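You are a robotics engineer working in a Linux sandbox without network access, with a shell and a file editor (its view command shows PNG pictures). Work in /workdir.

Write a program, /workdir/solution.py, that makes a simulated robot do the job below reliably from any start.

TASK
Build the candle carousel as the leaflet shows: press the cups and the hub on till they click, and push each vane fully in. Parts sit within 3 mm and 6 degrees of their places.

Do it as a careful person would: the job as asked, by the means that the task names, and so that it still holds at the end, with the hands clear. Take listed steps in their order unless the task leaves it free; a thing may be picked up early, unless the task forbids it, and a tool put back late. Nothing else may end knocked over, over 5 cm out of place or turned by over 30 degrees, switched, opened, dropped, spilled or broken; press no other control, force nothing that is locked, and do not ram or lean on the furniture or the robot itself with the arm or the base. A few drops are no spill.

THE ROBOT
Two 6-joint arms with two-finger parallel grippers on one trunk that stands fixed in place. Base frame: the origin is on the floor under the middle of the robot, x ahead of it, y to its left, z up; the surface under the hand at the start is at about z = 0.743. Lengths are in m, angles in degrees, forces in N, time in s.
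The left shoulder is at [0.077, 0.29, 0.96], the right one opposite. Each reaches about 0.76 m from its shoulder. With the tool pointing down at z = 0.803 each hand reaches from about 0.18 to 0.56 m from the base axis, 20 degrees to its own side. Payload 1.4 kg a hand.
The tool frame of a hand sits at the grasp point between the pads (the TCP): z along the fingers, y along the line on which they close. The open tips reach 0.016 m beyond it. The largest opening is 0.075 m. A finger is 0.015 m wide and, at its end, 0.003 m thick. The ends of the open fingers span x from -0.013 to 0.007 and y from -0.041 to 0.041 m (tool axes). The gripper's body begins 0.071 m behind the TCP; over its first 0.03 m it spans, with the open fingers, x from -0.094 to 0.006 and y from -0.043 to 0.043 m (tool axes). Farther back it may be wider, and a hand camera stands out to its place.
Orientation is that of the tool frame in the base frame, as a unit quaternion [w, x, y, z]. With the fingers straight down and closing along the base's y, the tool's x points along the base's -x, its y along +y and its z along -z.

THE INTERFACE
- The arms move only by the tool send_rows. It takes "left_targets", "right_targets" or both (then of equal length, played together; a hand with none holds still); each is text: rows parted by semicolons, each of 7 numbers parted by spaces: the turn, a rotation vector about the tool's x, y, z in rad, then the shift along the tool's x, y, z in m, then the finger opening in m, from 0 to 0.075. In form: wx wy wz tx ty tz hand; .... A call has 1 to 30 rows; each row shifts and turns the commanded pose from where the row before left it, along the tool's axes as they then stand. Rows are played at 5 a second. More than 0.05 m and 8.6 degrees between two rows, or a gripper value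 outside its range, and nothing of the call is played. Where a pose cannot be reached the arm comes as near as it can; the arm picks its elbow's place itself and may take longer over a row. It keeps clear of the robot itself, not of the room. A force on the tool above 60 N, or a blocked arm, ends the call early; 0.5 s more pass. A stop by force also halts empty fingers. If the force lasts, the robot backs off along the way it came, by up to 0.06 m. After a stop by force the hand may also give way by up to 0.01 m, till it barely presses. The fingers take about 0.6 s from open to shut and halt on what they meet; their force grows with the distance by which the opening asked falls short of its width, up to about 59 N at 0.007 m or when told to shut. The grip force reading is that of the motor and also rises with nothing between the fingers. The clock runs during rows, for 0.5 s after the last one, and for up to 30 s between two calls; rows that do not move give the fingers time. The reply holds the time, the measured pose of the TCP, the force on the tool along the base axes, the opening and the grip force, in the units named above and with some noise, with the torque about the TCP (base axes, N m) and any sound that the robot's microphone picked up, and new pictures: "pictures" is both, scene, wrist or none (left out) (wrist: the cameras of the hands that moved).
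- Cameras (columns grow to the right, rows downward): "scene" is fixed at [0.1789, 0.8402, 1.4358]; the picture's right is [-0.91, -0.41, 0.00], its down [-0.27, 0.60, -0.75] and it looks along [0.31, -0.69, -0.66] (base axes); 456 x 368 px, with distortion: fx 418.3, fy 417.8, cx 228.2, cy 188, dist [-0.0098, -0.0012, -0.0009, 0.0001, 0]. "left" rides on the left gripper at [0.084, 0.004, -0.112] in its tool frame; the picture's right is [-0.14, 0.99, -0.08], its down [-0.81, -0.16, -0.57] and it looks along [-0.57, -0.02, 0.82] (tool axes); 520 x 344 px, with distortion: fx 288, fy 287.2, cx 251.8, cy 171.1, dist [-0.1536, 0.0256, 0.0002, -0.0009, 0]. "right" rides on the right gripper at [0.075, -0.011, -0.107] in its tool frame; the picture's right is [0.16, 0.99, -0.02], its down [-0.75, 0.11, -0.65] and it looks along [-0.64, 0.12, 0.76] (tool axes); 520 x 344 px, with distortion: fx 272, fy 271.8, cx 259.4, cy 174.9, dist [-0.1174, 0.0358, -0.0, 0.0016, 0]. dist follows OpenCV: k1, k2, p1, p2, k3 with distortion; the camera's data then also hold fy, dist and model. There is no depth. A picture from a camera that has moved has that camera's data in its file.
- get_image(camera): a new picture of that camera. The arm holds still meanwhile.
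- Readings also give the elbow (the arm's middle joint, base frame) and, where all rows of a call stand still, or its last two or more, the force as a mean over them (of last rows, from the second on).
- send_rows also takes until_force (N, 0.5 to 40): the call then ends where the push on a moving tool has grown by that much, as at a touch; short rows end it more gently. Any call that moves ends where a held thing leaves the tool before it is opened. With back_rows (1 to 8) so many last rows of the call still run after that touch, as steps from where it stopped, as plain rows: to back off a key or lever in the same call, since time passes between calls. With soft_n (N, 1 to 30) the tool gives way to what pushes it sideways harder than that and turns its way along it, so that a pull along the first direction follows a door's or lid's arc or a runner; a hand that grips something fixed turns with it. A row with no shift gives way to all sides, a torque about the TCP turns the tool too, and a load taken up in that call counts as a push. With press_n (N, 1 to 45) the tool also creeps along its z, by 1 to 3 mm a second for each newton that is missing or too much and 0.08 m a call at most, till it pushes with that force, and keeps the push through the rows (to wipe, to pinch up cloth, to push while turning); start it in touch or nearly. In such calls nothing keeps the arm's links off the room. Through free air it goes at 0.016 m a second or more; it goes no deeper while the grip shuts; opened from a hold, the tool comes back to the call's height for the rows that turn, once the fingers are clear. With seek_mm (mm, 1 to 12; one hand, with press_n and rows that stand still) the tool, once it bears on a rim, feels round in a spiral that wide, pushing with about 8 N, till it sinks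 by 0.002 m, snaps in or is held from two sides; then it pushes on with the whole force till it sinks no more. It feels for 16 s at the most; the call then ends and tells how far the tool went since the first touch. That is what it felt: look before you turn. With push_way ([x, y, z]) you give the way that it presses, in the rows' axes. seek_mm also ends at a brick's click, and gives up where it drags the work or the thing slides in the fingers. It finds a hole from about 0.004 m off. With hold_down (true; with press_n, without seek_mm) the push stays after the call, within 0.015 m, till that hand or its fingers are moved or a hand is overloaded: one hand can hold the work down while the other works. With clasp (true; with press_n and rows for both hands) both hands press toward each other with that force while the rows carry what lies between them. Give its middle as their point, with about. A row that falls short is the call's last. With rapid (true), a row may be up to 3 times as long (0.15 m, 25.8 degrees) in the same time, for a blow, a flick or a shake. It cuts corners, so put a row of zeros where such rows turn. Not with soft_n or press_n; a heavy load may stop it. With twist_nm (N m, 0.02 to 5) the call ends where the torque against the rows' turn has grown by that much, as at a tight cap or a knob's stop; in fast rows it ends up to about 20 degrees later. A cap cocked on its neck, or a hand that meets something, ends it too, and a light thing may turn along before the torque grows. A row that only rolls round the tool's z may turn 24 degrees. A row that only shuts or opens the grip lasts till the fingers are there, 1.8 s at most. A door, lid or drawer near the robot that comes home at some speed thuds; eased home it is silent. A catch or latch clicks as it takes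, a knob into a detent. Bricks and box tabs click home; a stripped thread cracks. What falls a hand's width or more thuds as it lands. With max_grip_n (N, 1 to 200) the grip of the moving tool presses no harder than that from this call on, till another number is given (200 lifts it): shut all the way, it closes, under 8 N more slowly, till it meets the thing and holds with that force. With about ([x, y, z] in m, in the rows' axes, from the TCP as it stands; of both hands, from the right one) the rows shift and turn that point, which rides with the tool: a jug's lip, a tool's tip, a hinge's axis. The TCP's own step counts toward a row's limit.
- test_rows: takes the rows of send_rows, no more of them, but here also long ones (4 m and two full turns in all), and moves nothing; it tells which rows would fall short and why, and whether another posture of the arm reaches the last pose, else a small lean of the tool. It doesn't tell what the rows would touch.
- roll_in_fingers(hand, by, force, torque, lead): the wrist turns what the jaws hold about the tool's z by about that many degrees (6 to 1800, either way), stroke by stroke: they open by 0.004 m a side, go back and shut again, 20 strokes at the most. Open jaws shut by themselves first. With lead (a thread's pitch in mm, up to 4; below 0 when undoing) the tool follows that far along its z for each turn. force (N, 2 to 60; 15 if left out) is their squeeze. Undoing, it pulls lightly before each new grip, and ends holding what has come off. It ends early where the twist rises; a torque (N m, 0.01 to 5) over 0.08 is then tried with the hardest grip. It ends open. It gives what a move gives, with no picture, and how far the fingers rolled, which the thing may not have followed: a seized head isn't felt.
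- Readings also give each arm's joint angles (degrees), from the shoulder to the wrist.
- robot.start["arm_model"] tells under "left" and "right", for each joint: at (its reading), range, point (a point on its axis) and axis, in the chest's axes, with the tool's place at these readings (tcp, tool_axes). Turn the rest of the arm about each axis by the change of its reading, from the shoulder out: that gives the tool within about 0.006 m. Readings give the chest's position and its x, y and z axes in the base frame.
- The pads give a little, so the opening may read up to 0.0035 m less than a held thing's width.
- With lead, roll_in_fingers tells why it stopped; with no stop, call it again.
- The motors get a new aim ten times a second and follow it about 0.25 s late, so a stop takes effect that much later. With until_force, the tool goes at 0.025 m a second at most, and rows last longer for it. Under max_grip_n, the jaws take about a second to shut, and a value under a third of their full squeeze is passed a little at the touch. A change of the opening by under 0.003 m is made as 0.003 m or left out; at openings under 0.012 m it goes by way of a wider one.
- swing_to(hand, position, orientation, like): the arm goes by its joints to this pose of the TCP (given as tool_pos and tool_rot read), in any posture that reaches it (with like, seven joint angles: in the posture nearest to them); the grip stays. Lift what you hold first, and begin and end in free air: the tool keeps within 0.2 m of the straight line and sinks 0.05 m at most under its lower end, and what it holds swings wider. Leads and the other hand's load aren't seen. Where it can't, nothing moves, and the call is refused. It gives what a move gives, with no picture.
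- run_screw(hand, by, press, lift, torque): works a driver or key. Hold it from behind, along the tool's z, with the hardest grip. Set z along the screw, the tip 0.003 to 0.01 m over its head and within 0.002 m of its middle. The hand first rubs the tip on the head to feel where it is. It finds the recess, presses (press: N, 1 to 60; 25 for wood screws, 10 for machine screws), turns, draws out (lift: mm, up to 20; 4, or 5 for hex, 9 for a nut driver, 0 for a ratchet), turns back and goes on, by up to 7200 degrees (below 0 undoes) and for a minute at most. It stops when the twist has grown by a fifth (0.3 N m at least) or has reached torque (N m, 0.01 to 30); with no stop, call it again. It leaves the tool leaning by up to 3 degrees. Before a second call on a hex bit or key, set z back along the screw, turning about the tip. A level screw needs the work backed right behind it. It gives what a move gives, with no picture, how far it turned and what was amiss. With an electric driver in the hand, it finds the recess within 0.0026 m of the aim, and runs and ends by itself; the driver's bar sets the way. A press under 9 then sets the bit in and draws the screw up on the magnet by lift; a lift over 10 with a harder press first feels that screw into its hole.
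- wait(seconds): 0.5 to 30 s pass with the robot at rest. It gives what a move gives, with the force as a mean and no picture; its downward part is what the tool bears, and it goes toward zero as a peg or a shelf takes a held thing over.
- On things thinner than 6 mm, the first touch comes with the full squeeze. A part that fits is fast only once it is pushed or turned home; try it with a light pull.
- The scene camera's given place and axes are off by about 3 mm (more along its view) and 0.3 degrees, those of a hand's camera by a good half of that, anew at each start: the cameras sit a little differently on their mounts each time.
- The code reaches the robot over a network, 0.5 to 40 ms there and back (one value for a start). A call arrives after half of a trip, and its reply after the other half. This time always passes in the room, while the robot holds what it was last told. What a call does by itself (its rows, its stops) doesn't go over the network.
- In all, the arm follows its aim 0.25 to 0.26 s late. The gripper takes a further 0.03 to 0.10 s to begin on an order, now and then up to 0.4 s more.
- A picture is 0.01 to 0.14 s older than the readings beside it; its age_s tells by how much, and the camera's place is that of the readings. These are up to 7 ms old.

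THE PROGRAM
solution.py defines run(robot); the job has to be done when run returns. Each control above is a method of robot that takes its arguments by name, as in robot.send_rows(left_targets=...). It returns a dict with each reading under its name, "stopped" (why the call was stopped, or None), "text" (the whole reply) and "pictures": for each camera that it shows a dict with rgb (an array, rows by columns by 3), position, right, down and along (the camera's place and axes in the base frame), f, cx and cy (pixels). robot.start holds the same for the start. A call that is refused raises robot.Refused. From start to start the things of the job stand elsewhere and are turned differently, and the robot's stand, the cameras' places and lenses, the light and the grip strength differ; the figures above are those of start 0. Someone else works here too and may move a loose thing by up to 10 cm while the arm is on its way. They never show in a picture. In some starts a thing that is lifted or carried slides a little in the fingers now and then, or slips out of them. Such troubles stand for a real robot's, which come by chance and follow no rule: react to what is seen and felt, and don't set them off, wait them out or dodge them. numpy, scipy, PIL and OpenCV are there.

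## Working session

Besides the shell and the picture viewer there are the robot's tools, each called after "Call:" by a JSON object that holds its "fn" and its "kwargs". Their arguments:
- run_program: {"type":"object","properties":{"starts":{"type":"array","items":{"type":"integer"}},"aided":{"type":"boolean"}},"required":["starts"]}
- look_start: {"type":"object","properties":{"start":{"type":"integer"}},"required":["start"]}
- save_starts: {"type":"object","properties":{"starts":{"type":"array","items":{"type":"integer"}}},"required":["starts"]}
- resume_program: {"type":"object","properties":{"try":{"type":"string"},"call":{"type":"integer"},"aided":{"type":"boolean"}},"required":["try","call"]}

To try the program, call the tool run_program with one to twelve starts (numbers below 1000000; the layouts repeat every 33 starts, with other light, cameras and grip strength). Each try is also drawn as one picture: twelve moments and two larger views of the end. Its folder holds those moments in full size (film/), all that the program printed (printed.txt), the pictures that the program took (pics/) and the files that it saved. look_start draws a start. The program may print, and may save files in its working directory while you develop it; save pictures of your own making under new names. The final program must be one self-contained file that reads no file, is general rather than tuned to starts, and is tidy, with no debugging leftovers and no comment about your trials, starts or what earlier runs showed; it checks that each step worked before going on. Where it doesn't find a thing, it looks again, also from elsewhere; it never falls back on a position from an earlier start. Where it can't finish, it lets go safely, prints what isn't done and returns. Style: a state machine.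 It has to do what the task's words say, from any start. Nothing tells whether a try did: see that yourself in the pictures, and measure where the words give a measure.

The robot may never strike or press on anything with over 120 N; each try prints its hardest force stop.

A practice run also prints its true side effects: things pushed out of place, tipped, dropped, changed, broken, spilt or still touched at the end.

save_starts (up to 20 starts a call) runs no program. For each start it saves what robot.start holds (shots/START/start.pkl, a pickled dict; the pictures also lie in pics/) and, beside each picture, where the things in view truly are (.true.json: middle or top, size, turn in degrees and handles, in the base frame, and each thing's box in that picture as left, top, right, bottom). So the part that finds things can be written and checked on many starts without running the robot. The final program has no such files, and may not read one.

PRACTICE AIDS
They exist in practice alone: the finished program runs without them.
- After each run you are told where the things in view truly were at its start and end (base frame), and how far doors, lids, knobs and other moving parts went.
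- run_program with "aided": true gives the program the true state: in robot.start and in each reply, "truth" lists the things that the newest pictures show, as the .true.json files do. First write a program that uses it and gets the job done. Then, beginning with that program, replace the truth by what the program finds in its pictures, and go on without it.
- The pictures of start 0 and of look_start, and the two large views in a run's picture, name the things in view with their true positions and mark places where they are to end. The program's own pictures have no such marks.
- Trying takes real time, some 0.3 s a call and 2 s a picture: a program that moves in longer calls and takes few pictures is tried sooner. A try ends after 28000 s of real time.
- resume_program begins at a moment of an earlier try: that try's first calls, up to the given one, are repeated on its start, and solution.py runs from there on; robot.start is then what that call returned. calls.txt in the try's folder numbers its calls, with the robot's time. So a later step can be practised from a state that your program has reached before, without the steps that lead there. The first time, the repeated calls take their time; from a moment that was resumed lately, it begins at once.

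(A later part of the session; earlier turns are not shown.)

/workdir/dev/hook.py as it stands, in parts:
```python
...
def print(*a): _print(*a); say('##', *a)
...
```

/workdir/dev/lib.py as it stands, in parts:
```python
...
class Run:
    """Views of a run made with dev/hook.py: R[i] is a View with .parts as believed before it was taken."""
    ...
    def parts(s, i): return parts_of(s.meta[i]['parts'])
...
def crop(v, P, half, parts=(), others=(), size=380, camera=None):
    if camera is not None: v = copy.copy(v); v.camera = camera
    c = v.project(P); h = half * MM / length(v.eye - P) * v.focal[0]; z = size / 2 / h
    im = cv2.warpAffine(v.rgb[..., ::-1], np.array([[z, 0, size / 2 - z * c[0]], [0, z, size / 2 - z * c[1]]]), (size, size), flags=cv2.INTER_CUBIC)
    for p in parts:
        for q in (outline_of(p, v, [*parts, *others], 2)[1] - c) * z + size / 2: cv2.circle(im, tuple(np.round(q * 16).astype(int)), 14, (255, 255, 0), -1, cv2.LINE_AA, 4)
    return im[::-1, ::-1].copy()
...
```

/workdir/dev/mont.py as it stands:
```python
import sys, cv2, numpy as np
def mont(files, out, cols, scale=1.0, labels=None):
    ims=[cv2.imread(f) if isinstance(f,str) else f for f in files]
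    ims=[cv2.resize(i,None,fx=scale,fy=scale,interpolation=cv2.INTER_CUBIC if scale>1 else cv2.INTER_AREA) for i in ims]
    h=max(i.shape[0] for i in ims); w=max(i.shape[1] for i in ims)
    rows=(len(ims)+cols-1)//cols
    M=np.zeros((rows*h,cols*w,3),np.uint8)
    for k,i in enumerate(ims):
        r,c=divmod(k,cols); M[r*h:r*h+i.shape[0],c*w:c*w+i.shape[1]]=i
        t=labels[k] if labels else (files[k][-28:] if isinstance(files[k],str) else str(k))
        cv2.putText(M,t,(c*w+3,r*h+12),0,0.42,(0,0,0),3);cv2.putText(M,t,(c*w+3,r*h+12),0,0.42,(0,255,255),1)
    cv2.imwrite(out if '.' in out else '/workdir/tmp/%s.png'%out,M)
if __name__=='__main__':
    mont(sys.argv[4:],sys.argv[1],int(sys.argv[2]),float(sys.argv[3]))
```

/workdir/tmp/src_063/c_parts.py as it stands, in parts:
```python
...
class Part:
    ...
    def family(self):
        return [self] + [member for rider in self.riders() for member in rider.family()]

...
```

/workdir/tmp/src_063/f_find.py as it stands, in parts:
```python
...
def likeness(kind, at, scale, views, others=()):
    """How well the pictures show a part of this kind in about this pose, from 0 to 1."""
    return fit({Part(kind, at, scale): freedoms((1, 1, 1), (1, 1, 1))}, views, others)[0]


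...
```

View /workdir/runs/063_start170/film.png

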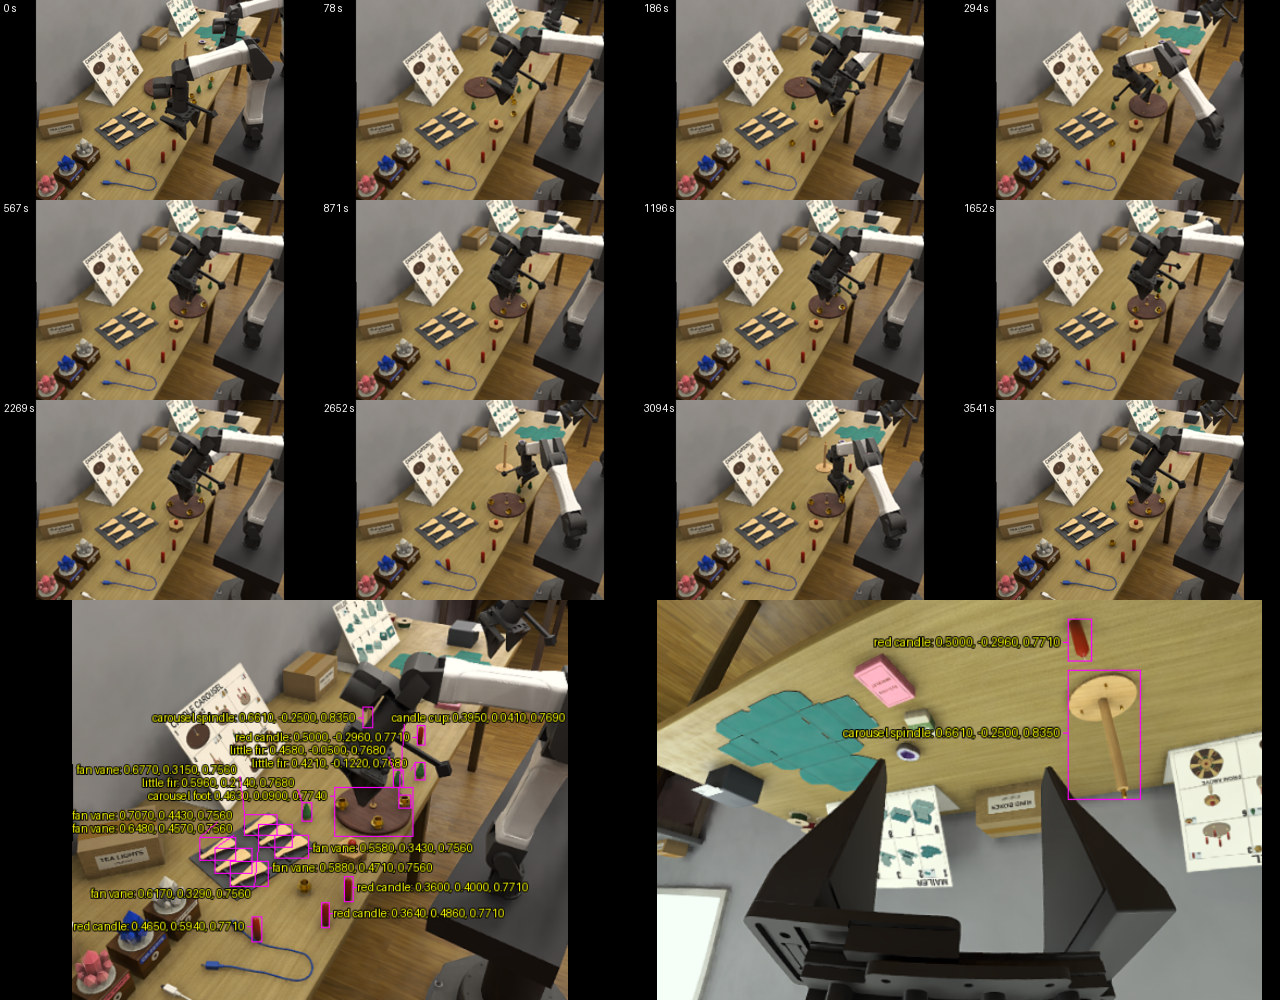

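```bash
cd /workdir && cat src/f_find.py
```

```text
# ---------------------------------------------------------------------------
# Finding parts: pictures are laid onto levels above the table, where only
# the colours and edges that truly lie at that height agree between them.
# ---------------------------------------------------------------------------

CELL = 2 * MM
RAIL_HEIGHT = 14 * MM
RAILS = np.array([23, 83]) * MM


class Overview:
    def __init__(self, views, low=(0.14, -0.66), high=(0.86, 0.74)):
        self.views, self.low = views, np.array(low)
        self.coarse = np.ceil((np.array(high) - low) / (4 * CELL)).astype(int)
        self.levels = {}

    def level(self, height):
        """Edges (their direction doubled, as complex numbers) at a height, and how red, green and brassy it is there."""
        if height not in self.levels:
            cells = (np.moveaxis(np.indices(self.coarse), 0, -1) * 4 + 1.5) * CELL + self.low
            points = np.dstack([cells, np.full(self.coarse, height)])
            sums, total = 0, 0.3
            for view in self.views:
                near = np.minimum(0.4 / length(points - view.eye), 1) ** 3 * unit(view.eye - points)[..., 2]
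                sight = cv2.resize(np.dstack([view.project(points), near]).astype(np.float32), None, fx=4, fy=4)
                colour = sample(view.colour, sight[..., :2])
                weight = sight[..., 2] * (sample(view.free, sight[..., :2]) > 7)
                down, across = np.gradient(colour, axis=(0, 1))
                edges = ((down + 1j * across) ** 2).sum(2)
                sums = sums + weight * np.array([edges / (abs(edges) + 60), np.clip(redness(colour) / 0.15 - 2.2, 0, 1),
                                                 np.clip(greenness(colour) / 0.1 - 0.5, 0, 1), np.clip(yellowness(colour) / 0.12 - 1, 0, 1)])
                total = total + weight
            self.levels[height] = sums / total
        return self.levels[height][0], *self.levels[height][1:].real

    def outline_votes(self, corners, height, blur=0.6):
        """How well a flat outline lies on edges, for each place of its origin."""
        half = int(length(corners).max() / CELL + 3 * blur) + 2
        kernel = np.zeros((2 * half + 1,) * 2, complex)
        for a, b in zip(corners, np.roll(corners, -1, 0)):
            cells = np.round(half - np.linspace(a, b, 100)[:, :2] / CELL).astype(int)
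            np.add.at(kernel, tuple(cells.T), -np.exp(-2j * heading(b - a)) * length(b - a))
        kernel = ndimage.gaussian_filter(kernel / abs(kernel).sum(), blur)
        return signal.fftconvolve(self.level(height)[0], kernel, "same").real

    def guesses(self, kind, floor, scale, lying=False):
        """Places at which a part of this kind may stand or lie at this height, the likeliest first."""
        def circle(radius, height, blur=0.6):
            return self.outline_votes(turned((radius, 0)) * MM * scale, floor + height * MM * scale, blur)

        def colour(channel, *heights):
            votes = [ndimage.gaussian_filter(self.level(floor + height * MM * scale)[channel], 2.5) for height in heights]
            return np.min(votes, 0)

        yaws = None
        if kind == "vane":
            outline = np.array([(x, y, 0) for x, y in (TAB + BLADE)[::2] + (TAB + BLADE)[::-2]]) * MM * scale
            turns = np.arange(0, 360, 5) * DEG
            votes = np.array([self.outline_votes(carry(turn(EZ, a), outline), floor + 4 * MM, 0.9) for a in turns], np.float32)
            votes, yaws, floor = votes.max(0), turns[votes.argmax(0)], floor + 2 * MM
        elif lying:
            votes = {"cup": lambda: circle(16, 14, 1.2) * colour(3, 14) * 1.5,
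                     "candle": lambda: ndimage.gaussian_filter(colour(1, 9), 7) * 2,
                     "fir": lambda: ndimage.gaussian_filter(colour(2, 12), 4),
                     "hub": lambda: colour(1, 36)}[kind]()
        else:
            votes = {"foot": lambda: np.max([circle(radius, 14, 1.5) for radius in range(102, 124, 3)], 0),
                     "cup": lambda: (circle(18, 14) + circle(10, 28)) * colour(3, 14) / 2,
                     "spindle": lambda: circle(62, 8),
                     "candle": lambda: colour(1, 14, 28, 42),
                     "fir": lambda: colour(2, 28, 42),
                     "hub": lambda: colour(1, 42) - 0.5 * colour(1, 8)}[kind]()
        peaks = np.argwhere((votes == ndimage.maximum_filter(votes, 15)) & (votes > 0.08))
        return [pose([*(self.low + peak * CELL), floor], EZ * (0 if yaws is None else yaws[tuple(peak)]))
                for peak in peaks[np.argsort(-votes[tuple(peaks.T)])]]


def find_turn(part, views, others=()):
    """Turn the foot, spindle or hub about its axis so that its studs, pegs or faces lie as the pictures show."""
    if part.kind == "hub":
        tries = [Part("hub", part.pose @ turn(EZ, a * DEG), part.scale) for a in (0, 15, 30, -15)]
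        scores = [fit({hub: freedoms((2, 2, 1), (0, 0, 5))}, views, others)[0] for hub in tries]
        part.pose = tries[np.argmax(scores)].pose
    elif part.kind in ("foot", "spindle"):
        pins = (STUDS if part.kind == "foot" else PEGS) + (0, 0, 4)
        turns = np.arange(-180 / len(pins), 180 / len(pins)) * DEG
        points = part.point([carry(turn(EZ, a), pins * MM) for a in turns]).reshape(-1, 3)
        votes = np.zeros(len(turns))
        for view in views:
            pixels = view.project(points)
            seen = sample(view.free, pixels) > 5
            for other in others:
                seen &= ~other.hides(points, view.eye)
            brass = np.where(seen, yellowness(sample(view.colour, pixels)), 1.0).reshape(len(turns), -1).T.ravel()
            brass = ndimage.white_tophat(brass, 15 if part.kind == "foot" else 25, mode="wrap")
            votes += (np.minimum(brass, 0.2).reshape(len(pins), -1).T * seen.reshape(len(turns), -1)).sum(1)
        part.pose = part.pose @ turn(EZ, turns[ndimage.gaussian_filter1d(votes, 1.5, mode="wrap").argmax()])


def likeness(kind, at, scale, views, others=()):
    """How well the pictures show a part of this kind in about this pose, from 0 to 1."""
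    return fit({Part(kind, at, scale): freedoms((1, 1, 1), (1, 1, 1))}, views, others)[0]


def turn_by_rider(part, seat, views, others):
    """Turn the part so that the seat comes under the rider that shows best on its circle. Tells whether one showed."""
    radius = length((seat.pose[:3, 3] - part.place)[:2])
    circle = part.pose @ turn(EZ, np.arange(0, 2 * np.pi, 12 * MM / radius)) @ inverse(part.pose) @ seat.pose
    riders = [Part(seat.kind, at, part.scale) for at in circle]
    scores = [fit({rider: freedoms((1, 4, 1), axes=rider.pose[:3, :3])}, views, others)[0] for rider in riders]
    if max(scores) > 0.42:
        angle = heading(riders[np.argmax(scores)].place - part.place) - heading(seat.pose[:3, 3] - part.place)
        part.pose = part.pose @ turn(EZ, wrap(angle, 2 * np.pi / FITTINGS[seat.kind].count))
    return max(scores) > 0.42


def follow_turn(part, views, others):
    """Find the turn of a part that carries others; their places tell its like sides apart."""
    others = [other for other in others if other not in part.family()]
    seats = [seat for seat in part.seats if len(FITTINGS[seat.kind].places) > 1]
    taken = np.array([seat.part is not None for seat in seats])
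    if part.kind == "hub" or not taken.any() or not turn_by_rider(part, seats[0], views, [part, *others]):
        find_turn(part, views, others)
    if 0 < taken.sum() < len(seats):
        shown = np.array([likeness(seat.kind, seat.pose, part.scale, views, [part, *others]) for seat in seats])
        merits = [np.roll(taken, k) @ np.maximum(shown, 0.3) + 0.15 * (k == 0) for k in range(len(seats))]
        part.pose = part.pose @ turn(EZ, np.argmax(merits) * 2 * np.pi / len(seats))


def nearest_views(views, place, count=7):
    seeing = [view for view in views if sample(view.free, view.project(place + ring([0, 2, 4], 0.01))).max() > 8]
    return sorted(seeing, key=lambda view: length(view.eye - place))[:count]


def overlap(part, others):
    tree = cKDTree(part.skin()[::5, :2])
    return any((tree.query(other.skin()[::9, :2], distance_upper_bound=3 * MM)[0] < 1).mean() > 0.3
               or (cKDTree(other.skin()[::3, :2]).query(part.middle()[:2])[0] < 4 * MM) for other in others)


def find_standing(kind, count, overview, floor, scale, known):
    """Up to count parts of a kind that stand at this height, apart from the known things."""
    found = []
    doubt = freedoms((6, 6, 7), growth=0.04) if scale is None else freedoms((2, 2, 1.5), (0, 0, 2 * (kind == "vane")))
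    guesses = (Part(kind, at, scale or 1.0) for at in overview.guesses(kind, floor, scale or 1.0))
    for part in itertools.islice((part for part in guesses if not overlap(part, known)), count + 4):
        views = nearest_views(overview.views, part.middle())
        if kind != "hub":
            fit({part: doubt}, views, known)
        find_turn(part, views, known)
        found.append((fit({part: freedoms((1, 1, 1), (0, 0, 2), 0.01 * (scale is None))}, views, known)[0], part))
    chosen = []
    for score, part in sorted(found, key=lambda pair: -pair[0]):
        if score > 0.42 and len(chosen) < count and not overlap(part, chosen):
            chosen.append(part)
    return chosen


def find_strayed(kind, overview, floor, scale, known, seats):
    """Where a part may have come to rest, in any of its ways, on the table, on other things or in a seat; the likeliest first."""
    def apart(part, others):
        return all(length((other.middle() - part.middle())[:2]) > 16 * MM for other in others if other.kind == kind)

    def score(part, count, *doubts):
        views = nearest_views(overview.views, part.middle(), count)
        shares = [fit({part: freedoms([doubt] * 3, [2 * doubt] * 3)}, views, known)[0] for doubt in doubts]
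        return shares[-1] * (len(views) > 1 and apart(part, known))

    tries = [Part(kind, nudged(seat.pose, out * seat.outward), scale) for seat in seats for out in (0, 10 * MM)]
    for height, tilt in itertools.product(floor + np.array([0, 16, 32]) * MM, RESTING_TILTS[kind]):
        rest = resting_pose(kind, tilt * DEG, scale) if tilt else np.eye(4)
        places = (at for at in overview.guesses(kind, height, scale, tilt > 0) if apart(Part(kind, at @ rest, scale), known))
        yaws = np.arange(0, 360, 30) if tilt % 180 else (0, 20, 40) if kind == "hub" else (0,)
        tries += [Part(kind, at @ turn(EZ, yaw * DEG) @ rest, scale) for at in itertools.islice(places, 4) for yaw in yaws]
    tries.sort(key=lambda part: -score(part, 3, 4))
    found = []
    for share, part in sorted(((score(part, 6, 3, 1), part) for part in tries[:10]), key=lambda pair: -pair[0]):
        if share > 0.42 and apart(part, found):
            if tilt_of(part.pose) < 6 * DEG:
                part.pose = pose(part.middle(), EZ * heading(part.pose[:3, 0])) @ pose(-SKINS[kind].mean(0) * scale)
            found.append(part)
    return found


def creep_of(vane):
    """How far a fitted vane is from where it rests when fully in; its seat is where it gets under a push."""
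    return max(vane.seat.way_left(vane) - 1.5 * MM, 0)


def follow_creep(vane, views, others):
    """Find how far a fitted vane has crept out of its slot; it droops the more, the farther. Tells how well it shows."""
    seat, across = vane.seat, np.cross(EZ, vane.seat.outward)
    tries = [Part("vane", nudged(seat.pose, out * MM * seat.outward, across / (23 - out)), vane.scale) for out in (0, 4, 8, 12)]
    others = [other for other in others if other is not vane]
    shares = [fit({trial: freedoms((2.5, 1, 1), (2, 2, 2), axes=seat.pose[:3, :3])}, views, others)[0] for trial in tries]
    vane.pose = tries[np.argmax(shares)].pose
    return max(shares)
```

```bash
cd /workdir && sed -n 95,314p src/c_parts.py
```

```text
Fitting = namedtuple("Fitting", "count base places outward depth clicks")
FITTINGS = {
    "cup": Fitting(4, "foot", pose(STUDS), EZ, 7, True),
    "candle": Fitting(4, "cup", [pose(14 * EZ)], EZ, 14, False),
    "spindle": Fitting(1, "foot", [pose(24 * EZ)], EZ, 50, False),
    "fir": Fitting(3, "spindle", pose(PEGS), EZ, 8, False),
    "hub": Fitting(1, "spindle", [pose(190 * EZ)], EZ, 14, True),
    "vane": Fitting(6, "hub", SLOTS @ pose(-20.4 * EX), EX, 20.4, False),
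}


class Seat:
    """The place for a part on another one, or (with no base) on the table."""

    def __init__(self, kind, base, local):
        self.kind, self.base, self.local, self.part = kind, base, local, None

    @property
    def pose(self):
        return self.base.pose @ nudged(self.local, self.local[:3, 3] * (self.base.scale * MM - 1)) if self.base else self.local

    @property
    def outward(self):
        return self.pose[:3, :3] @ FITTINGS[self.kind].outward if self.base else EZ

    @property
    def depth(self):
        return FITTINGS[self.kind].depth * self.base.scale * MM if self.base else 0.0

    @property
    def mouth(self):
        return self.pose[:3, 3] + self.outward * self.depth

    def way_left(self, part):
        return (part.place - self.pose[:3, 3]) @ self.outward

    @property
    def axes(self):
        """Two directions across the mouth and the one out of it, as rows."""
        across = unit(np.cross(self.outward, self.pose[:3, 1]))
        return np.array([across, np.cross(self.outward, across), self.outward])

    @property
    def entrance(self):
        """Points that have to be seen to bring a part in."""
        return self.mouth + ring(range(6), 7 * MM, 4 * MM) @ self.axes


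class Part:
    def __init__(self, kind, at, scale):
        self.kind, self._pose, self.scale = kind, at, scale
        self.seat, self.missed, self.shifts = None, 0, 0
        self.seats = [Seat(name, self, local) for name, fitting in FITTINGS.items() if fitting.base == kind for local in fitting.places]

    @property
    def pose(self):
        return self._pose

    @pose.setter
    def pose(self, at):
        for rider in self.riders():
            rider.pose = at @ inverse(self._pose) @ rider.pose
        self._pose = at

    def riders(self):
        return [seat.part for seat in self.seats if seat.part]

    def family(self):
        return [self] + [member for rider in self.riders() for member in rider.family()]

    @property
    def place(self):
        return self.pose[:3, 3]

    @property
    def fallen(self):
        return bool(tilt_of(self.pose) > 20 * DEG)

    def point(self, local):
        """Where a point of the part's drawing (in metres) is."""
        return carry(self.pose, np.asarray(local) * self.scale)

    def middle(self):
        return self.point(SKINS[self.kind].mean(0))

    def skin(self):
        return self.point(SKINS[self.kind])

    def hides(self, points, eye):
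        points, eye = (carry(inverse(self.pose), p) / self.scale for p in (points, eye))
        hidden, along = np.zeros(len(points), bool), unit(eye - points)
        for piece in SHAPES[self.kind]:
            centre = piece.corners.mean(0)
            near = length(np.cross(centre - points, along)) < length(piece.corners - centre).max()
            if piece.planes is not None and near.any():
                hidden[near] |= piece.hides(points[near], eye)
        return hidden


def outline_of(part, view, others=(), spacing=3.0):
    """The visible points of the part's outlines: places, pixels, outward normals and piece numbers."""
    found = [(np.zeros((0, 3)), np.zeros((0, 3)), np.zeros(0, int))]
    for number, piece in enumerate(SHAPES[part.kind]):
        corners = part.point(piece.corners)
        local = (corners - view.eye) @ view.camera[:3, :3]
        away = piece.facing is not None and unit(view.eye - corners.mean(0)) @ part.pose[:3, :3] @ piece.facing < 0.15
        corners, local = corners[local[:, 2] > 0.02], local[local[:, 2] > 0.02]
        if away or not piece.weight or len(corners) < 3:
            continue
        flat = local[:, :2] / local[:, 2:] * view.focal
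        loop = cv2.convexHull(flat.astype(np.float32), returnPoints=False).ravel()
        loop = np.r_[loop, loop[0]]
        run = np.r_[0, np.cumsum(np.minimum(length(np.diff(flat[loop], axis=0)), 400))]
        count = int(np.clip(run[-1] / spacing, 10, 150))
        marks = np.interp((np.arange(count) + 0.5) / count * run[-1], run, np.arange(len(loop)))
        edge = np.minimum(marks.astype(int), len(loop) - 2)
        along = corners[loop[edge + 1]] - corners[loop[edge]]
        found.append((corners[loop[edge]] + (marks - edge)[:, None] * along, unit(along), np.full(count, number)))
    points, along, numbers = (np.concatenate(column) for column in zip(*found))
    pixels = view.project(points)
    seen = sample(view.free, pixels) > 4
    if part.kind == "vane":
        seen &= abs(carry(inverse(part.pose), points)[:, 0] / part.scale - BLADE[0][0] * MM) > 0.01 * MM
    for other in {part, *others}:
        seen[seen] = ~other.hides(points[seen], view.eye)
    normals = unit(view.project(points + along * 0.1 * MM) - pixels)[:, ::-1] * (1, -1)
    return points[seen], pixels[seen], normals[seen], numbers[seen]


def edge_profiles(part, view, pixels, normals, numbers, reach):
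    """How much like the part's edge the picture is at each half pixel along each normal, from 0 to 1."""
    steps = np.arange(-2 * reach - 4, 2 * reach + 5) / 2
    line = pixels[:, None] + normals[:, None] * steps[:, None]
    aside = (normals[:, ::-1] * (0.6, -0.6))[:, None]
    one, two = sample(view.colour, line + aside), sample(view.colour, line - aside)
    colour = (one + two) / 2
    gain = colour / (colour.mean(1, keepdims=True) + 1)
    light = colour * gain / 2
    slope = length(light[:, 5:-3] - light[:, 3:-5]) - 0.5 * length((one - two) * gain)[:, 4:-4]
    slope = np.maximum(slope, 0) * (sample(view.free, line[:, 4:-4]) > 3)
    for number, piece in enumerate(SHAPES[part.kind]):
        if piece.cue:
            cue = piece.cue(colour[numbers == number])
            slope[numbers == number] *= np.clip((cue[:, :-8] - cue[:, 8:]) / 0.08, 0.05, 1)
    return slope / (slope + 8)


def freedoms(shift, tilt=(0, 0, 0), growth=0.0, axes=np.eye(3)):
    """The ways in which a pose is in doubt (mm and degrees along the axes), as columns."""
    doubt = np.diag(np.r_[np.multiply(shift, MM), np.multiply(tilt, DEG), growth])
    doubt[:6] = np.kron(np.eye(2), axes) @ doubt[:6]
    return doubt[:, doubt.any(0)]


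def best_shift(profiles, rates, weights, reach):
    """A search for the change of pose that brings most of an outline onto edges."""
    random = np.random.default_rng(0)
    centres, rows = np.zeros((1, rates.shape[1])), np.arange(len(profiles))
    for spread, blur in ((1.3, 3.0), (0.5, 2.0), (0.2, 1.5), (0.08, 1.0)):
        soft = np.pad(ndimage.gaussian_filter1d(profiles, blur, axis=1) - profiles.mean(1, keepdims=True), ((0, 0), (1, 1)))
        tries = np.r_[centres, centres[random.integers(len(centres), size=400)] + spread * random.standard_normal((400, rates.shape[1]))]
        index = np.clip(np.round(2 * (tries @ rates.T + reach)).astype(int) + 1, 0, soft.shape[1] - 1)
        merit = soft[rows, index] @ weights / weights.sum() - 0.002 * (tries ** 2).sum(1)
        centres = tries[np.argsort(-merit)[:8]]
    return centres[0]


def fit(doubts, views, others=(), slack=0.7 * MM):
    """Move the parts, each within its freedoms, till their outlines lie on the pictures' edges.

    Each camera may be off by slack. For each part, gives the share of its outline that found an edge.
    """
    if not views:
        return [0.0] * len(doubts)
    parts, starts = list(doubts), np.cumsum([0] + [ways.shape[1] for ways in doubts.values()])
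    state = np.zeros(starts[-1] + 6 * len(views))
    origins = [(part.pose, part.scale, part.middle()) for part in parts]
    cameras, views = [view.camera for view in views], [copy.copy(view) for view in views]
    for stage in range(3):
        rates, lines, weights, owners = [], [], [], []
        for (i, part), (j, view) in itertools.product(enumerate(parts), enumerate(views)):
            points, pixels, normals, numbers = outline_of(part, view, [*parts, *others])
            pull = ((view.project(points[:, None] + np.eye(3) * 1e-5) - pixels[:, None]) * normals[:, None]).sum(2) / 1e-5
            rate = np.zeros((len(points), len(state)))
            twist = np.c_[pull, np.cross(points - part.middle(), pull), ((points - part.place) * pull).sum(1)]
            rate[:, starts[i]:starts[i + 1]] = twist @ doubts[part]
            rate[:, starts[-1] + 6 * j:starts[-1] + 6 * j + 6] = -slack * np.c_[pull, 3 * np.cross(points - view.eye, pull)]
            rates.append(rate)
            lines.append((part, view, pixels, normals, numbers))
            weights.append(np.array([piece.weight for piece in SHAPES[part.kind]])[numbers])
            owners.append(np.full(len(points), i))
        rates, weights, owners = (np.concatenate(column) for column in (rates, weights, owners))
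        if len(rates) < 8:
            return [0.0] * len(parts)
        reach = 4 if stage else int(np.clip(3 * np.percentile(length(rates), 90), 4, 45))
        profiles = np.concatenate([edge_profiles(*line, reach) for line in lines])
        steps, rows, change = np.arange(-2 * reach, 2 * reach + 1) / 2, np.arange(len(rates)), np.zeros(len(state))
        for i in range(len(parts) if stage == 0 else 0):
            mine = np.flatnonzero(owners == i)
            mine, columns = mine[::len(mine) // 700 + 1], slice(starts[i], starts[i + 1])
            if len(mine) >= 8:
                change[columns] = best_shift(profiles[mine], rates[mine, columns], weights[mine], reach)
        peaks = profiles * (profiles >= ndimage.maximum_filter1d(profiles, 3, axis=1))
        for width in ((2.5, 2.0, 1.5), (2.0, 1.5, 1.2), (1.2, 1.0))[stage]:
            now = rates @ change
            best = (peaks ** 2 * np.exp(-0.5 * ((steps - now[:, None]) / width) ** 2))[:, 1:-1].argmax(1) + 1
            before, here, after = (profiles[rows, best + k] for k in (-1, 0, 1))
            edge = steps[best] + np.clip(0.25 * (after - before) / np.maximum(2 * here - before - after, 1e-6), -0.25, 0.25)
            match = np.clip(2.5 * peaks[rows, best] - 0.3, 0, 1) / (1 + ((edge - now) / width) ** 4)
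            firm = rates.T * (2 * weights * match)
            change = np.linalg.solve(firm @ rates + np.eye(len(state)), firm @ edge - state)
        state += change
        for i, (part, (first, scale, middle)) in enumerate(zip(parts, origins)):
            twist = doubts[part] @ state[starts[i]:starts[i + 1]]
            part.pose, part.scale = pose(middle + twist[:3], twist[3:6]) @ pose(-middle) @ first, scale * (1 + twist[6])
        for view, camera, twist in zip(views, cameras, slack * state[starts[-1]:].reshape(-1, 6)):
            view.camera = nudged(camera, twist[:3], 3 * twist[3:])
    return [(weights * match)[owners == i].sum() / (weights[owners == i].sum() + 5) for i in range(len(parts))]
```

```bash
cd /workdir && cat dev/lib.py; sed -n 193,203p runs/063_start170/dev.txt | cut -c1-220; sed -n 1,94p src/c_parts.py
```

```text
import glob, pickle, sys, time, json
for f in sorted(glob.glob('/workdir/src/*.py')): exec(compile(open(f).read(), f, 'exec'))
from mont import mont
np.set_printoptions(precision=2, suppress=True, linewidth=200)
class FakeArm: pass
def read_tool(r, side):
    q = r[side + '_tool_rot']; return pose(r[side + '_tool_pos'], Rotation.from_quat(q[1:] + q[:1]).as_rotvec())
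def old_views(run, cals, tags=('cal',)):
    V = []; prev = {s: np.zeros(6) for s in SIDES}
    for tag, side, cp, cR, r in pickle.load(open(f'/workdir/runs/{run}/log.pkl', 'rb')):
        if side is None or side + '_tool_pos' not in r: continue
        a = FakeArm(); a.read_tool = read_tool(r, side); a.angles = posture_for(side, a.read_tool)[0]; a.play = np.clip((a.angles - prev[side]) / 0.005, -1, 1); prev[side] = a.angles
        if tag in tags and r['pictures']:
            a.width = r[side + '_gripper_width']; a.calibration = cals[side]
            v = View(r['pictures'][side], a); v.truth = r.get('truth'); v.side = side; V.append(v)
    return V
def truth(s): return json.load(open(f'/workdir/shots/{s}/pics/000_scene.true.json'))['things']
def plane_image(v, origin, right, up, x0, x1, y0, y1, res, grid=None):
    X, Y = np.meshgrid(np.arange(x0, x1, res), np.arange(y1, y0, -res))
    uv = v.project(origin + X[..., None] * right + Y[..., None] * up).astype(np.float32)
    im = cv2.remap(v.rgb, uv, None, cv2.INTER_CUBIC)[..., ::-1].copy()
    if grid:
        for x in np.arange(np.ceil(x0 / grid), x1 / grid):
            for y in np.arange(np.ceil(y0 / grid), y1 / grid):
                cv2.circle(im, (int(round((x * grid - x0) / res)), int(round((y1 - y * grid) / res))), 2 if x == 0 or y == 0 else 1, (255, 255, 0) if (x % 2 == 0 and y % 2 == 0) else (255, 0, 0), -1)
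    return im
def overlay(v, parts, others=(), crop=None, zoom=3, size=None):
    im = cv2.resize(v.rgb[..., ::-1], None, fx=zoom, fy=zoom, interpolation=cv2.INTER_CUBIC); allp = []
    for p in parts:
        px = outline_of(p, v, [*parts, *others])[1]; allp.append(px)
        for q in (px + 0.5) * zoom - 0.5: cv2.circle(im, tuple(np.round(q * 16).astype(int)), 14, (255, 255, 0), -1, cv2.LINE_AA, 4)
    if crop and len(allp[0]):
        a = np.maximum(allp[0].min(0) - crop, 0).astype(int) * zoom; b = (allp[0].max(0) + crop).astype(int) * zoom; im = im[a[1]:b[1], a[0]:b[0]]
    if size: s = min(size[0] / im.shape[1], size[1] / im.shape[0]); im = cv2.resize(im, None, fx=s, fy=s, interpolation=cv2.INTER_AREA if s < 1 else cv2.INTER_CUBIC)
    return im[::-1, ::-1].copy()
def load_cals(s):
    cal = pickle.load(open('/workdir/tmp/cal2.pkl', 'rb')); cals = {k: Calibration(k) for k in SIDES}
    for k in SIDES: cals[k].adopt(cal[s][k])
    return cals
def load(run):
    D = pickle.load(open(f'/workdir/runs/{run}/dev.pkl', 'rb')); cals = {k: Calibration(k) for k in SIDES}
    for k in SIDES: cals[k].adopt(D['cals'][k])
    class Lazy(dict):
        def __len__(s): return len(D['views'])
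        def __missing__(s, i):
            v = View.__new__(View); v.__dict__.update(D['views'][i]); v.calibration = cals[v.side]
            v.colour = np.sqrt(cv2.GaussianBlur(v.rgb.astype(np.float32) ** 2, (0, 0), 0.7)); v.locate(); v.free = v._beside_hand(); s[i] = v; return v
    D['calibrations'] = cals
    return Lazy(), D
class FakeRobot:
    class Refused(Exception): pass
    def __init__(self, s):
        self.start = pickle.load(open(f'/workdir/shots/{s}/start.pkl', 'rb')); self.T = {k: read_tool(self.start, k) for k in SIDES}; self.w = {k: .075 for k in SIDES}; self.rows = 0
    def reply(self):
        r = dict(self.start)
        for k, T in self.T.items():
            x, y, z, w = Rotation.from_matrix(T[:3, :3]).as_quat(); r[k + '_tool_pos'] = list(T[:3, 3]); r[k + '_tool_rot'] = [w, x, y, z]; r[k + '_gripper_width'] = self.w[k]
        return r
    def swing_to(self, **k): return self.reply()
    def send_rows(self, **a):
        for k in SIDES:
            for row in a.get(k + '_targets', '').split(';'):
                if row: v = np.array(row.split(), float); self.T[k] = self.T[k] @ pose(v[3:6], v[:3]); self.w[k] = v[6]; self.rows += 1
        return self.reply()
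def fake_bench(s):
    S = pickle.load(open(f'/workdir/tmp/scene{s}.pkl', 'rb')); B = Bench(FakeRobot(s))
    for A in B.arms: A.calibration.adopt(S['cals'][A.side])
    B.parts = [Part(*p) for p in S['parts']]; B.foot = B.parts[0]; B.unseen_height = 0; B.table = B.parts[0].place[2]; B.scale = B.parts[0].scale
    for A in B.arms: B.rest(A)
    return B
def scene(run):
    s = int(run.split('start')[1]); V, D = load(run); S = pickle.load(open(f'/workdir/tmp/scene{s}.pkl', 'rb'))
    for k in SIDES: D['calibrations'][k].adopt(S['cals'][k])
    return [V[i] for i in range(min(len(V), 28))], [Part(*p) for p in S['parts']], S
class Run:
    """Views of a run made with dev/hook.py: R[i] is a View with .parts as believed before it was taken."""
    def __init__(s, run):
        s.dir = f'/workdir/runs/{run}'; s.meta = []; f = open(s.dir + '/views.pkl', 'rb')
        while True:
            try: s.meta.append(pickle.load(f))
            except EOFError: break
        s.files = sorted((f for f in glob.glob(s.dir + '/pics/*.png') if 'scene' not in f), key=lambda p: int(p.split('/')[-1].split('_')[0]))
        st = sorted(glob.glob(s.dir + '/state_*.pkl'), key=lambda p: int(p.split('_')[-1][:-4])); s.S = pickle.load(open(st[0], 'rb')) if st else None
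        s.cals = {k: Calibration(k) for k in SIDES}
        if st:
            for k in SIDES: s.cals[k].adopt(s.S['cals'][k])
        s.cache = {}
    def __len__(s): return len(s.meta)
    def __getitem__(s, i):
        if isinstance(i, slice): return [s[k] for k in range(*i.indices(len(s)))]
        if i not in s.cache:
            v = View.__new__(View); v.__dict__.update(s.meta[i]); v.calibration = s.cals[v.side]
            v.rgb = cv2.imdecode(v.png, 1) if hasattr(v, 'png') else cv2.imread(s.files[i + len(s.files) - len(s.meta)])[..., ::-1].copy()
            v.colour = np.sqrt(cv2.GaussianBlur(v.rgb.astype(np.float32) ** 2, (0, 0), 0.7))
            if i < 28: v.locate()
            v.free = v._beside_hand(); s.cache[i] = v
        return s.cache[i]
    def parts(s, i): return parts_of(s.meta[i]['parts'])
def parts_of(snap):
    P = [Part(*p[:3]) for p in snap]
    for p, q in zip(P, snap):
        if q[3]: p.seat = P[q[3][0]].seats[q[3][1]]; p.seat.part = p
    return P
class OtherHand:
    def __init__(s, views): s.views = views
    def hides(s, points, eye):
        v = min(s.views, key=lambda v: length(v.eye - eye)); return hand_hides(*v.other, points, eye)
def crop(v, P, half, parts=(), others=(), size=380, camera=None):
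    if camera is not None: v = copy.copy(v); v.camera = camera
    c = v.project(P); h = half * MM / length(v.eye - P) * v.focal[0]; z = size / 2 / h
    im = cv2.warpAffine(v.rgb[..., ::-1], np.array([[z, 0, size / 2 - z * c[0]], [0, z, size / 2 - z * c[1]]]), (size, size), flags=cv2.INTER_CUBIC)
    for p in parts:
        for q in (outline_of(p, v, [*parts, *others], 2)[1] - c) * z + size / 2: cv2.circle(im, tuple(np.round(q * 16).astype(int)), 14, (255, 255, 0), -1, cv2.LINE_AA, 4)
    return im[::-1, ::-1].copy()
def fit_views(*a, **k):
    """fit, also giving the views with their adjusted cameras"""
    made = []; old = copy.copy
    def spy(x): y = old(x); made.append(y); return y
    copy.copy = spy
    try: return fit(*a, **k), made
    finally: copy.copy = old
def state_bench(run, call):
    S = pickle.load(open(f'/workdir/runs/{run}/state_{call}.pkl', 'rb')); B = Bench(FakeRobot(int(run.split('start')[1]) % 33))
    m = {}; f = open(f'/workdir/runs/{run}/views.pkl', 'rb')
    while len(m) < 2: d = pickle.load(f); m[d['side']] = d
    for A in B.arms: A.calibration.adopt(S['cals'][A.side]); A.lens = carry(inverse(m[A.side]['read_tool']), m[A.side]['read_camera'][:3, 3])
    B.parts = parts_of(S['parts']); B.foot = B.all('foot')[0]; B.unseen_height = 0.0
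    for k in ('clutter', 'table', 'scale', 'borders', 'rails'): setattr(B, k, S[k])
    P = Planner(B); P.site = S['site']; return B, P
def top(B,out='a',S=900):
    im=np.full((int(.75*S),int(1.4*S),3),255,np.uint8); px=lambda p:np.c_[(.7-p[:,1])*S,(.85-p[:,0])*S].astype(int)
    for q in px(B.clutter): cv2.circle(im,tuple(q),1,(150,150,150),-1)
    for p in sorted(B.parts,key=lambda p:p.place[2]):
        for q in px(p.skin()[::3]): cv2.circle(im,tuple(q),1,(0,0,255) if not p.seat and p.kind!='foot' else {'foot':(60,60,90),'candle':(0,0,150),'fir':(0,130,0)}.get(p.kind,(60,170,220)),-1)
    for s in SIDES:
        for r in (.525,.6): cv2.circle(im,tuple(px(shoulder(s)[None])[0]),int(r*S),(255,0,0))
    g=grid((.1,-.7),(.85,.7),.004)
    for q in px(g[abs(B.inside(g))<.002]): cv2.circle(im,tuple(q),1,(0,160,0),-1)
    return im
choose t514 c383 JOB slide right foot [450.3  89.8 740.1] -> [450.3  89.8 740.1] turn -90 pitch 29 cost 0.0
      fit confirm [91] foot 0.81 [-0.5 -0.9  0.9] [-0.   0.   0.1]
      fit confirm [91, 92] foot 0.83 [ 0.5 -0.2 -0.1] [ 0.  -0.  -0.1]
      fit confirm [91, 92, 93] foot 0.81 [ 0.2 -0.  -0.3] [-0. -0.  0.]
  approach t529 c395 miss [-0.5 -0.8  0.4]
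  grasp t531 c396 width 5.3 of 5.0
  slide t541 c399 
  release t545 c401 
      turn foot 89.5
      fit confirm [94, 95] foot 0.78 [ 0.1 -0.4 -0.3] [ 0.   0.  -0.4]
  review t553 c406 


# ---------------------------------------------------------------------------
# The kit's parts, each made of convex pieces, and how they are fitted to pictures.
# ---------------------------------------------------------------------------

def redness(colour):
    return (colour[..., 0] - colour[..., 1]) / (colour[..., 0] + colour[..., 1] + 10)


def greenness(colour):
    return -redness(colour)


def yellowness(colour):
    return (colour[..., 1] - colour[..., 2]) / (colour[..., 1] + colour[..., 2] + 10)


def lightness(colour):
    return 0.5 * np.log(colour.sum(-1) + 30)


def darkness(colour):
    return -lightness(colour)


class Piece:
    """A convex body or a flat face. Its cue is a measure of colour that is higher on it than beside it."""

    def __init__(self, corners, cue=None, weight=1.0, facing=None):
        self.corners, self.cue, self.weight, self.facing = np.array(corners, float) * MM, cue, weight, facing
        self.planes = np.unique(ConvexHull(self.corners).equations.round(6), axis=0) if facing is None else None

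    def hides(self, points, eye):
        start = points @ self.planes[:, :3].T + self.planes[:, 3] + 0.3 * MM
        rate = (eye - points) @ self.planes[:, :3].T + 1e-12
        cross = -start / rate
        return np.where(rate < 0, cross, 0).max(1) < np.where(rate > 0, cross, 1).min(1)

    def skin(self, step=2.5 * MM):
        low, high = self.corners.min(0), self.corners.max(0)
        axes = [np.linspace(a, b, int((b - a) / step) + 2) for a, b in zip(low, high)]
        grid = np.stack(np.meshgrid(*axes), -1).reshape(-1, 3)
        outside = grid @ self.planes[:, :3].T + self.planes[:, 3]
        gap, face = outside.max(1), outside.argmax(1)
        return (grid - gap[:, None] * self.planes[face, :3])[abs(gap) < step / 2]


def turned(*profile, at=(0, 0, 0)):
    """The corners of a round body, from its (radius, height) pairs in mm."""
    count = 4 * int(2.5 * np.sqrt(max(radius for radius, _ in profile)))
    return np.concatenate([ring(np.arange(count) * 2 * np.pi / count, radius, height) for radius, height in profile]) + at


def slab(outline, *heights):
    return [(x, y, z) for z in heights for x, y, *_ in outline]


STUDS = ring(np.arange(4) * 90 * DEG, 90, 18)
PEGS = ring(np.arange(3) * 120 * DEG, 43, 8)
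SLOT_SLANT = 35 * DEG
SLOTS = [turn(EZ, a) @ pose((36, 0, 14), EX * SLOT_SLANT) for a in np.arange(6) * 60 * DEG]
HEXAGON = ring((np.arange(6) + 0.5) * 60 * DEG, 41.57)
BLADE = [(x, y * way) for x, y in [(22, 8), (86, 22), (96, 19), (100, 11)] for way in (1, -1)]
TAB = [(x, y * way) for x, y in [(0, 6.5), (2, 8), (22, 8)] for way in (1, -1)]

SHAPES = {
    "foot": [Piece(turned((112, 0), (112, 14), (108.3, 18)), darkness, 0.6), Piece(turned((10.8, 18), (10.8, 23.6)), yellowness),
             Piece(turned((2.7, 23.6), (2.7, 73), (1.7, 74)))]
            + [Piece(turned((2.7, 0), (2.7, 6), (2.1, 7), at=stud), yellowness, 2.0) for stud in STUDS],
    "cup": [Piece(turned((11, 0), (11, 12)), yellowness, 0.7), Piece(turned((18, 12), (18, 13)), yellowness),
            Piece(turned((11.5, 12), (11.5, 28)), None, 0.7), Piece(turned((9.7, 28)), darkness, 0.7, EZ),
            Piece(turned((3.3, 0)), darkness, 3.0, -EZ)],
    "candle": [Piece(turned((8.2, 0), (9, 1), (9, 60), (4.3, 68.2)), redness)],
    "spindle": [Piece(turned((62, 0), (62, 8)), None, 0.5), Piece(turned((62, 8)), facing=EZ), Piece(turned((9, 8), (9, 188), (7.5, 190))),
                Piece(turned((3.9, 190), (3.9, 203), (2.8, 204.2)))]
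               + [Piece(turned((2.5, 0), (2.5, 7), (1.8, 8), at=peg), yellowness, 2.0) for peg in PEGS],
    "fir": [Piece(turned((9, 0), (9, 12.1)), None, 0.5), Piece(turned((14.5, 12.1), (14.5, 21.2), (8.8, 30.5)), greenness),
            Piece(turned((12.1, 30.5), (5.8, 43.6)), greenness), Piece(turned((8.5, 43.6), (0.9, 61.7)), greenness)],
    "hub": [Piece(slab(HEXAGON, 0, 28), None, 0.5), Piece(slab(HEXAGON, 28), facing=EZ),
            Piece(turned((11, 28), (11, 44), (8.9, 49.3), (3, 52.4)), redness)]
           + [Piece(carry(slot, slab([(0, -7.8), (0, 7.8)], -2.3, 2.3)), darkness, 2.0, slot[:3, 0]) for slot in SLOTS],
    "vane": [Piece(slab(outline, -2, 2), None, 0.5) for outline in (BLADE, TAB)]
            + [Piece(slab(outline, 2 * up), cue, 1.0, up * EZ) for outline in (BLADE, TAB) for up, cue in ((1, lightness), (-1, darkness))],
}
SKINS = {kind: np.concatenate([p.skin() for p in pieces if p.planes is not None]) for kind, pieces in SHAPES.items()}

RESTING_TILTS = {"cup": (0, 60, 112, 180), "candle": (0, 90), "spindle": (0,), "fir": (0, 105), "hub": (0, 90), "vane": (0,)}


def resting_pose(kind, tilt, scale):
    """The pose of a part that lies tilted so, with its middle over the origin."""
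    skin = carry(turn(EY, tilt), SKINS[kind]) * scale
    return pose([*-skin.mean(0)[:2], -skin[:, 2].min()], EY * tilt)
```

```bash
cd /workdir/dev && cat > t1.py <<'EOF'
from lib import *
R=Run('063_start170'); ims=[]
for a,b in ((94,95),(99,100),(104,105)):
    P=R.parts(b); foot=P[0]; V=[R[a],R[b]]
    others=[o for o in P if o not in foot.family()]
    print([s.part is not None for s in foot.seats[:4]], [round(likeness('cup',s.pose,foot.scale,V,[foot,*others]),2) for s in foot.seats[:4]],[ (s.mouth*1000).round() for s in foot.seats[:4]])
    for v in V: ims.append(crop(v,foot.place,150,foot.family(),size=420))
mont(ims,'a',3)
EOF
OMP_NUM_THREADS=1 python t1.py
```

```text
[False, True, True, True] [np.float64(0.61), np.float64(0.08), np.float64(0.62), np.float64(0.61)] [array([470.,   9., 763.]), array([531., 110., 763.]), array([430., 171., 764.]), array([369.,  70., 764.])]
[False, True, True, True] [np.float64(0.62), np.float64(0.11), np.float64(0.62), np.float64(0.61)] [array([469.,   9., 764.]), array([531., 109., 764.]), array([430., 170., 764.]), array([369.,  70., 764.])]
[False, True, True, True] [np.float64(0.62), np.float64(0.1), np.float64(0.58), np.float64(0.63)] [array([468.,   8., 763.]), array([530., 108., 763.]), array([430., 169., 764.]), array([368.,  69., 764.])]
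```

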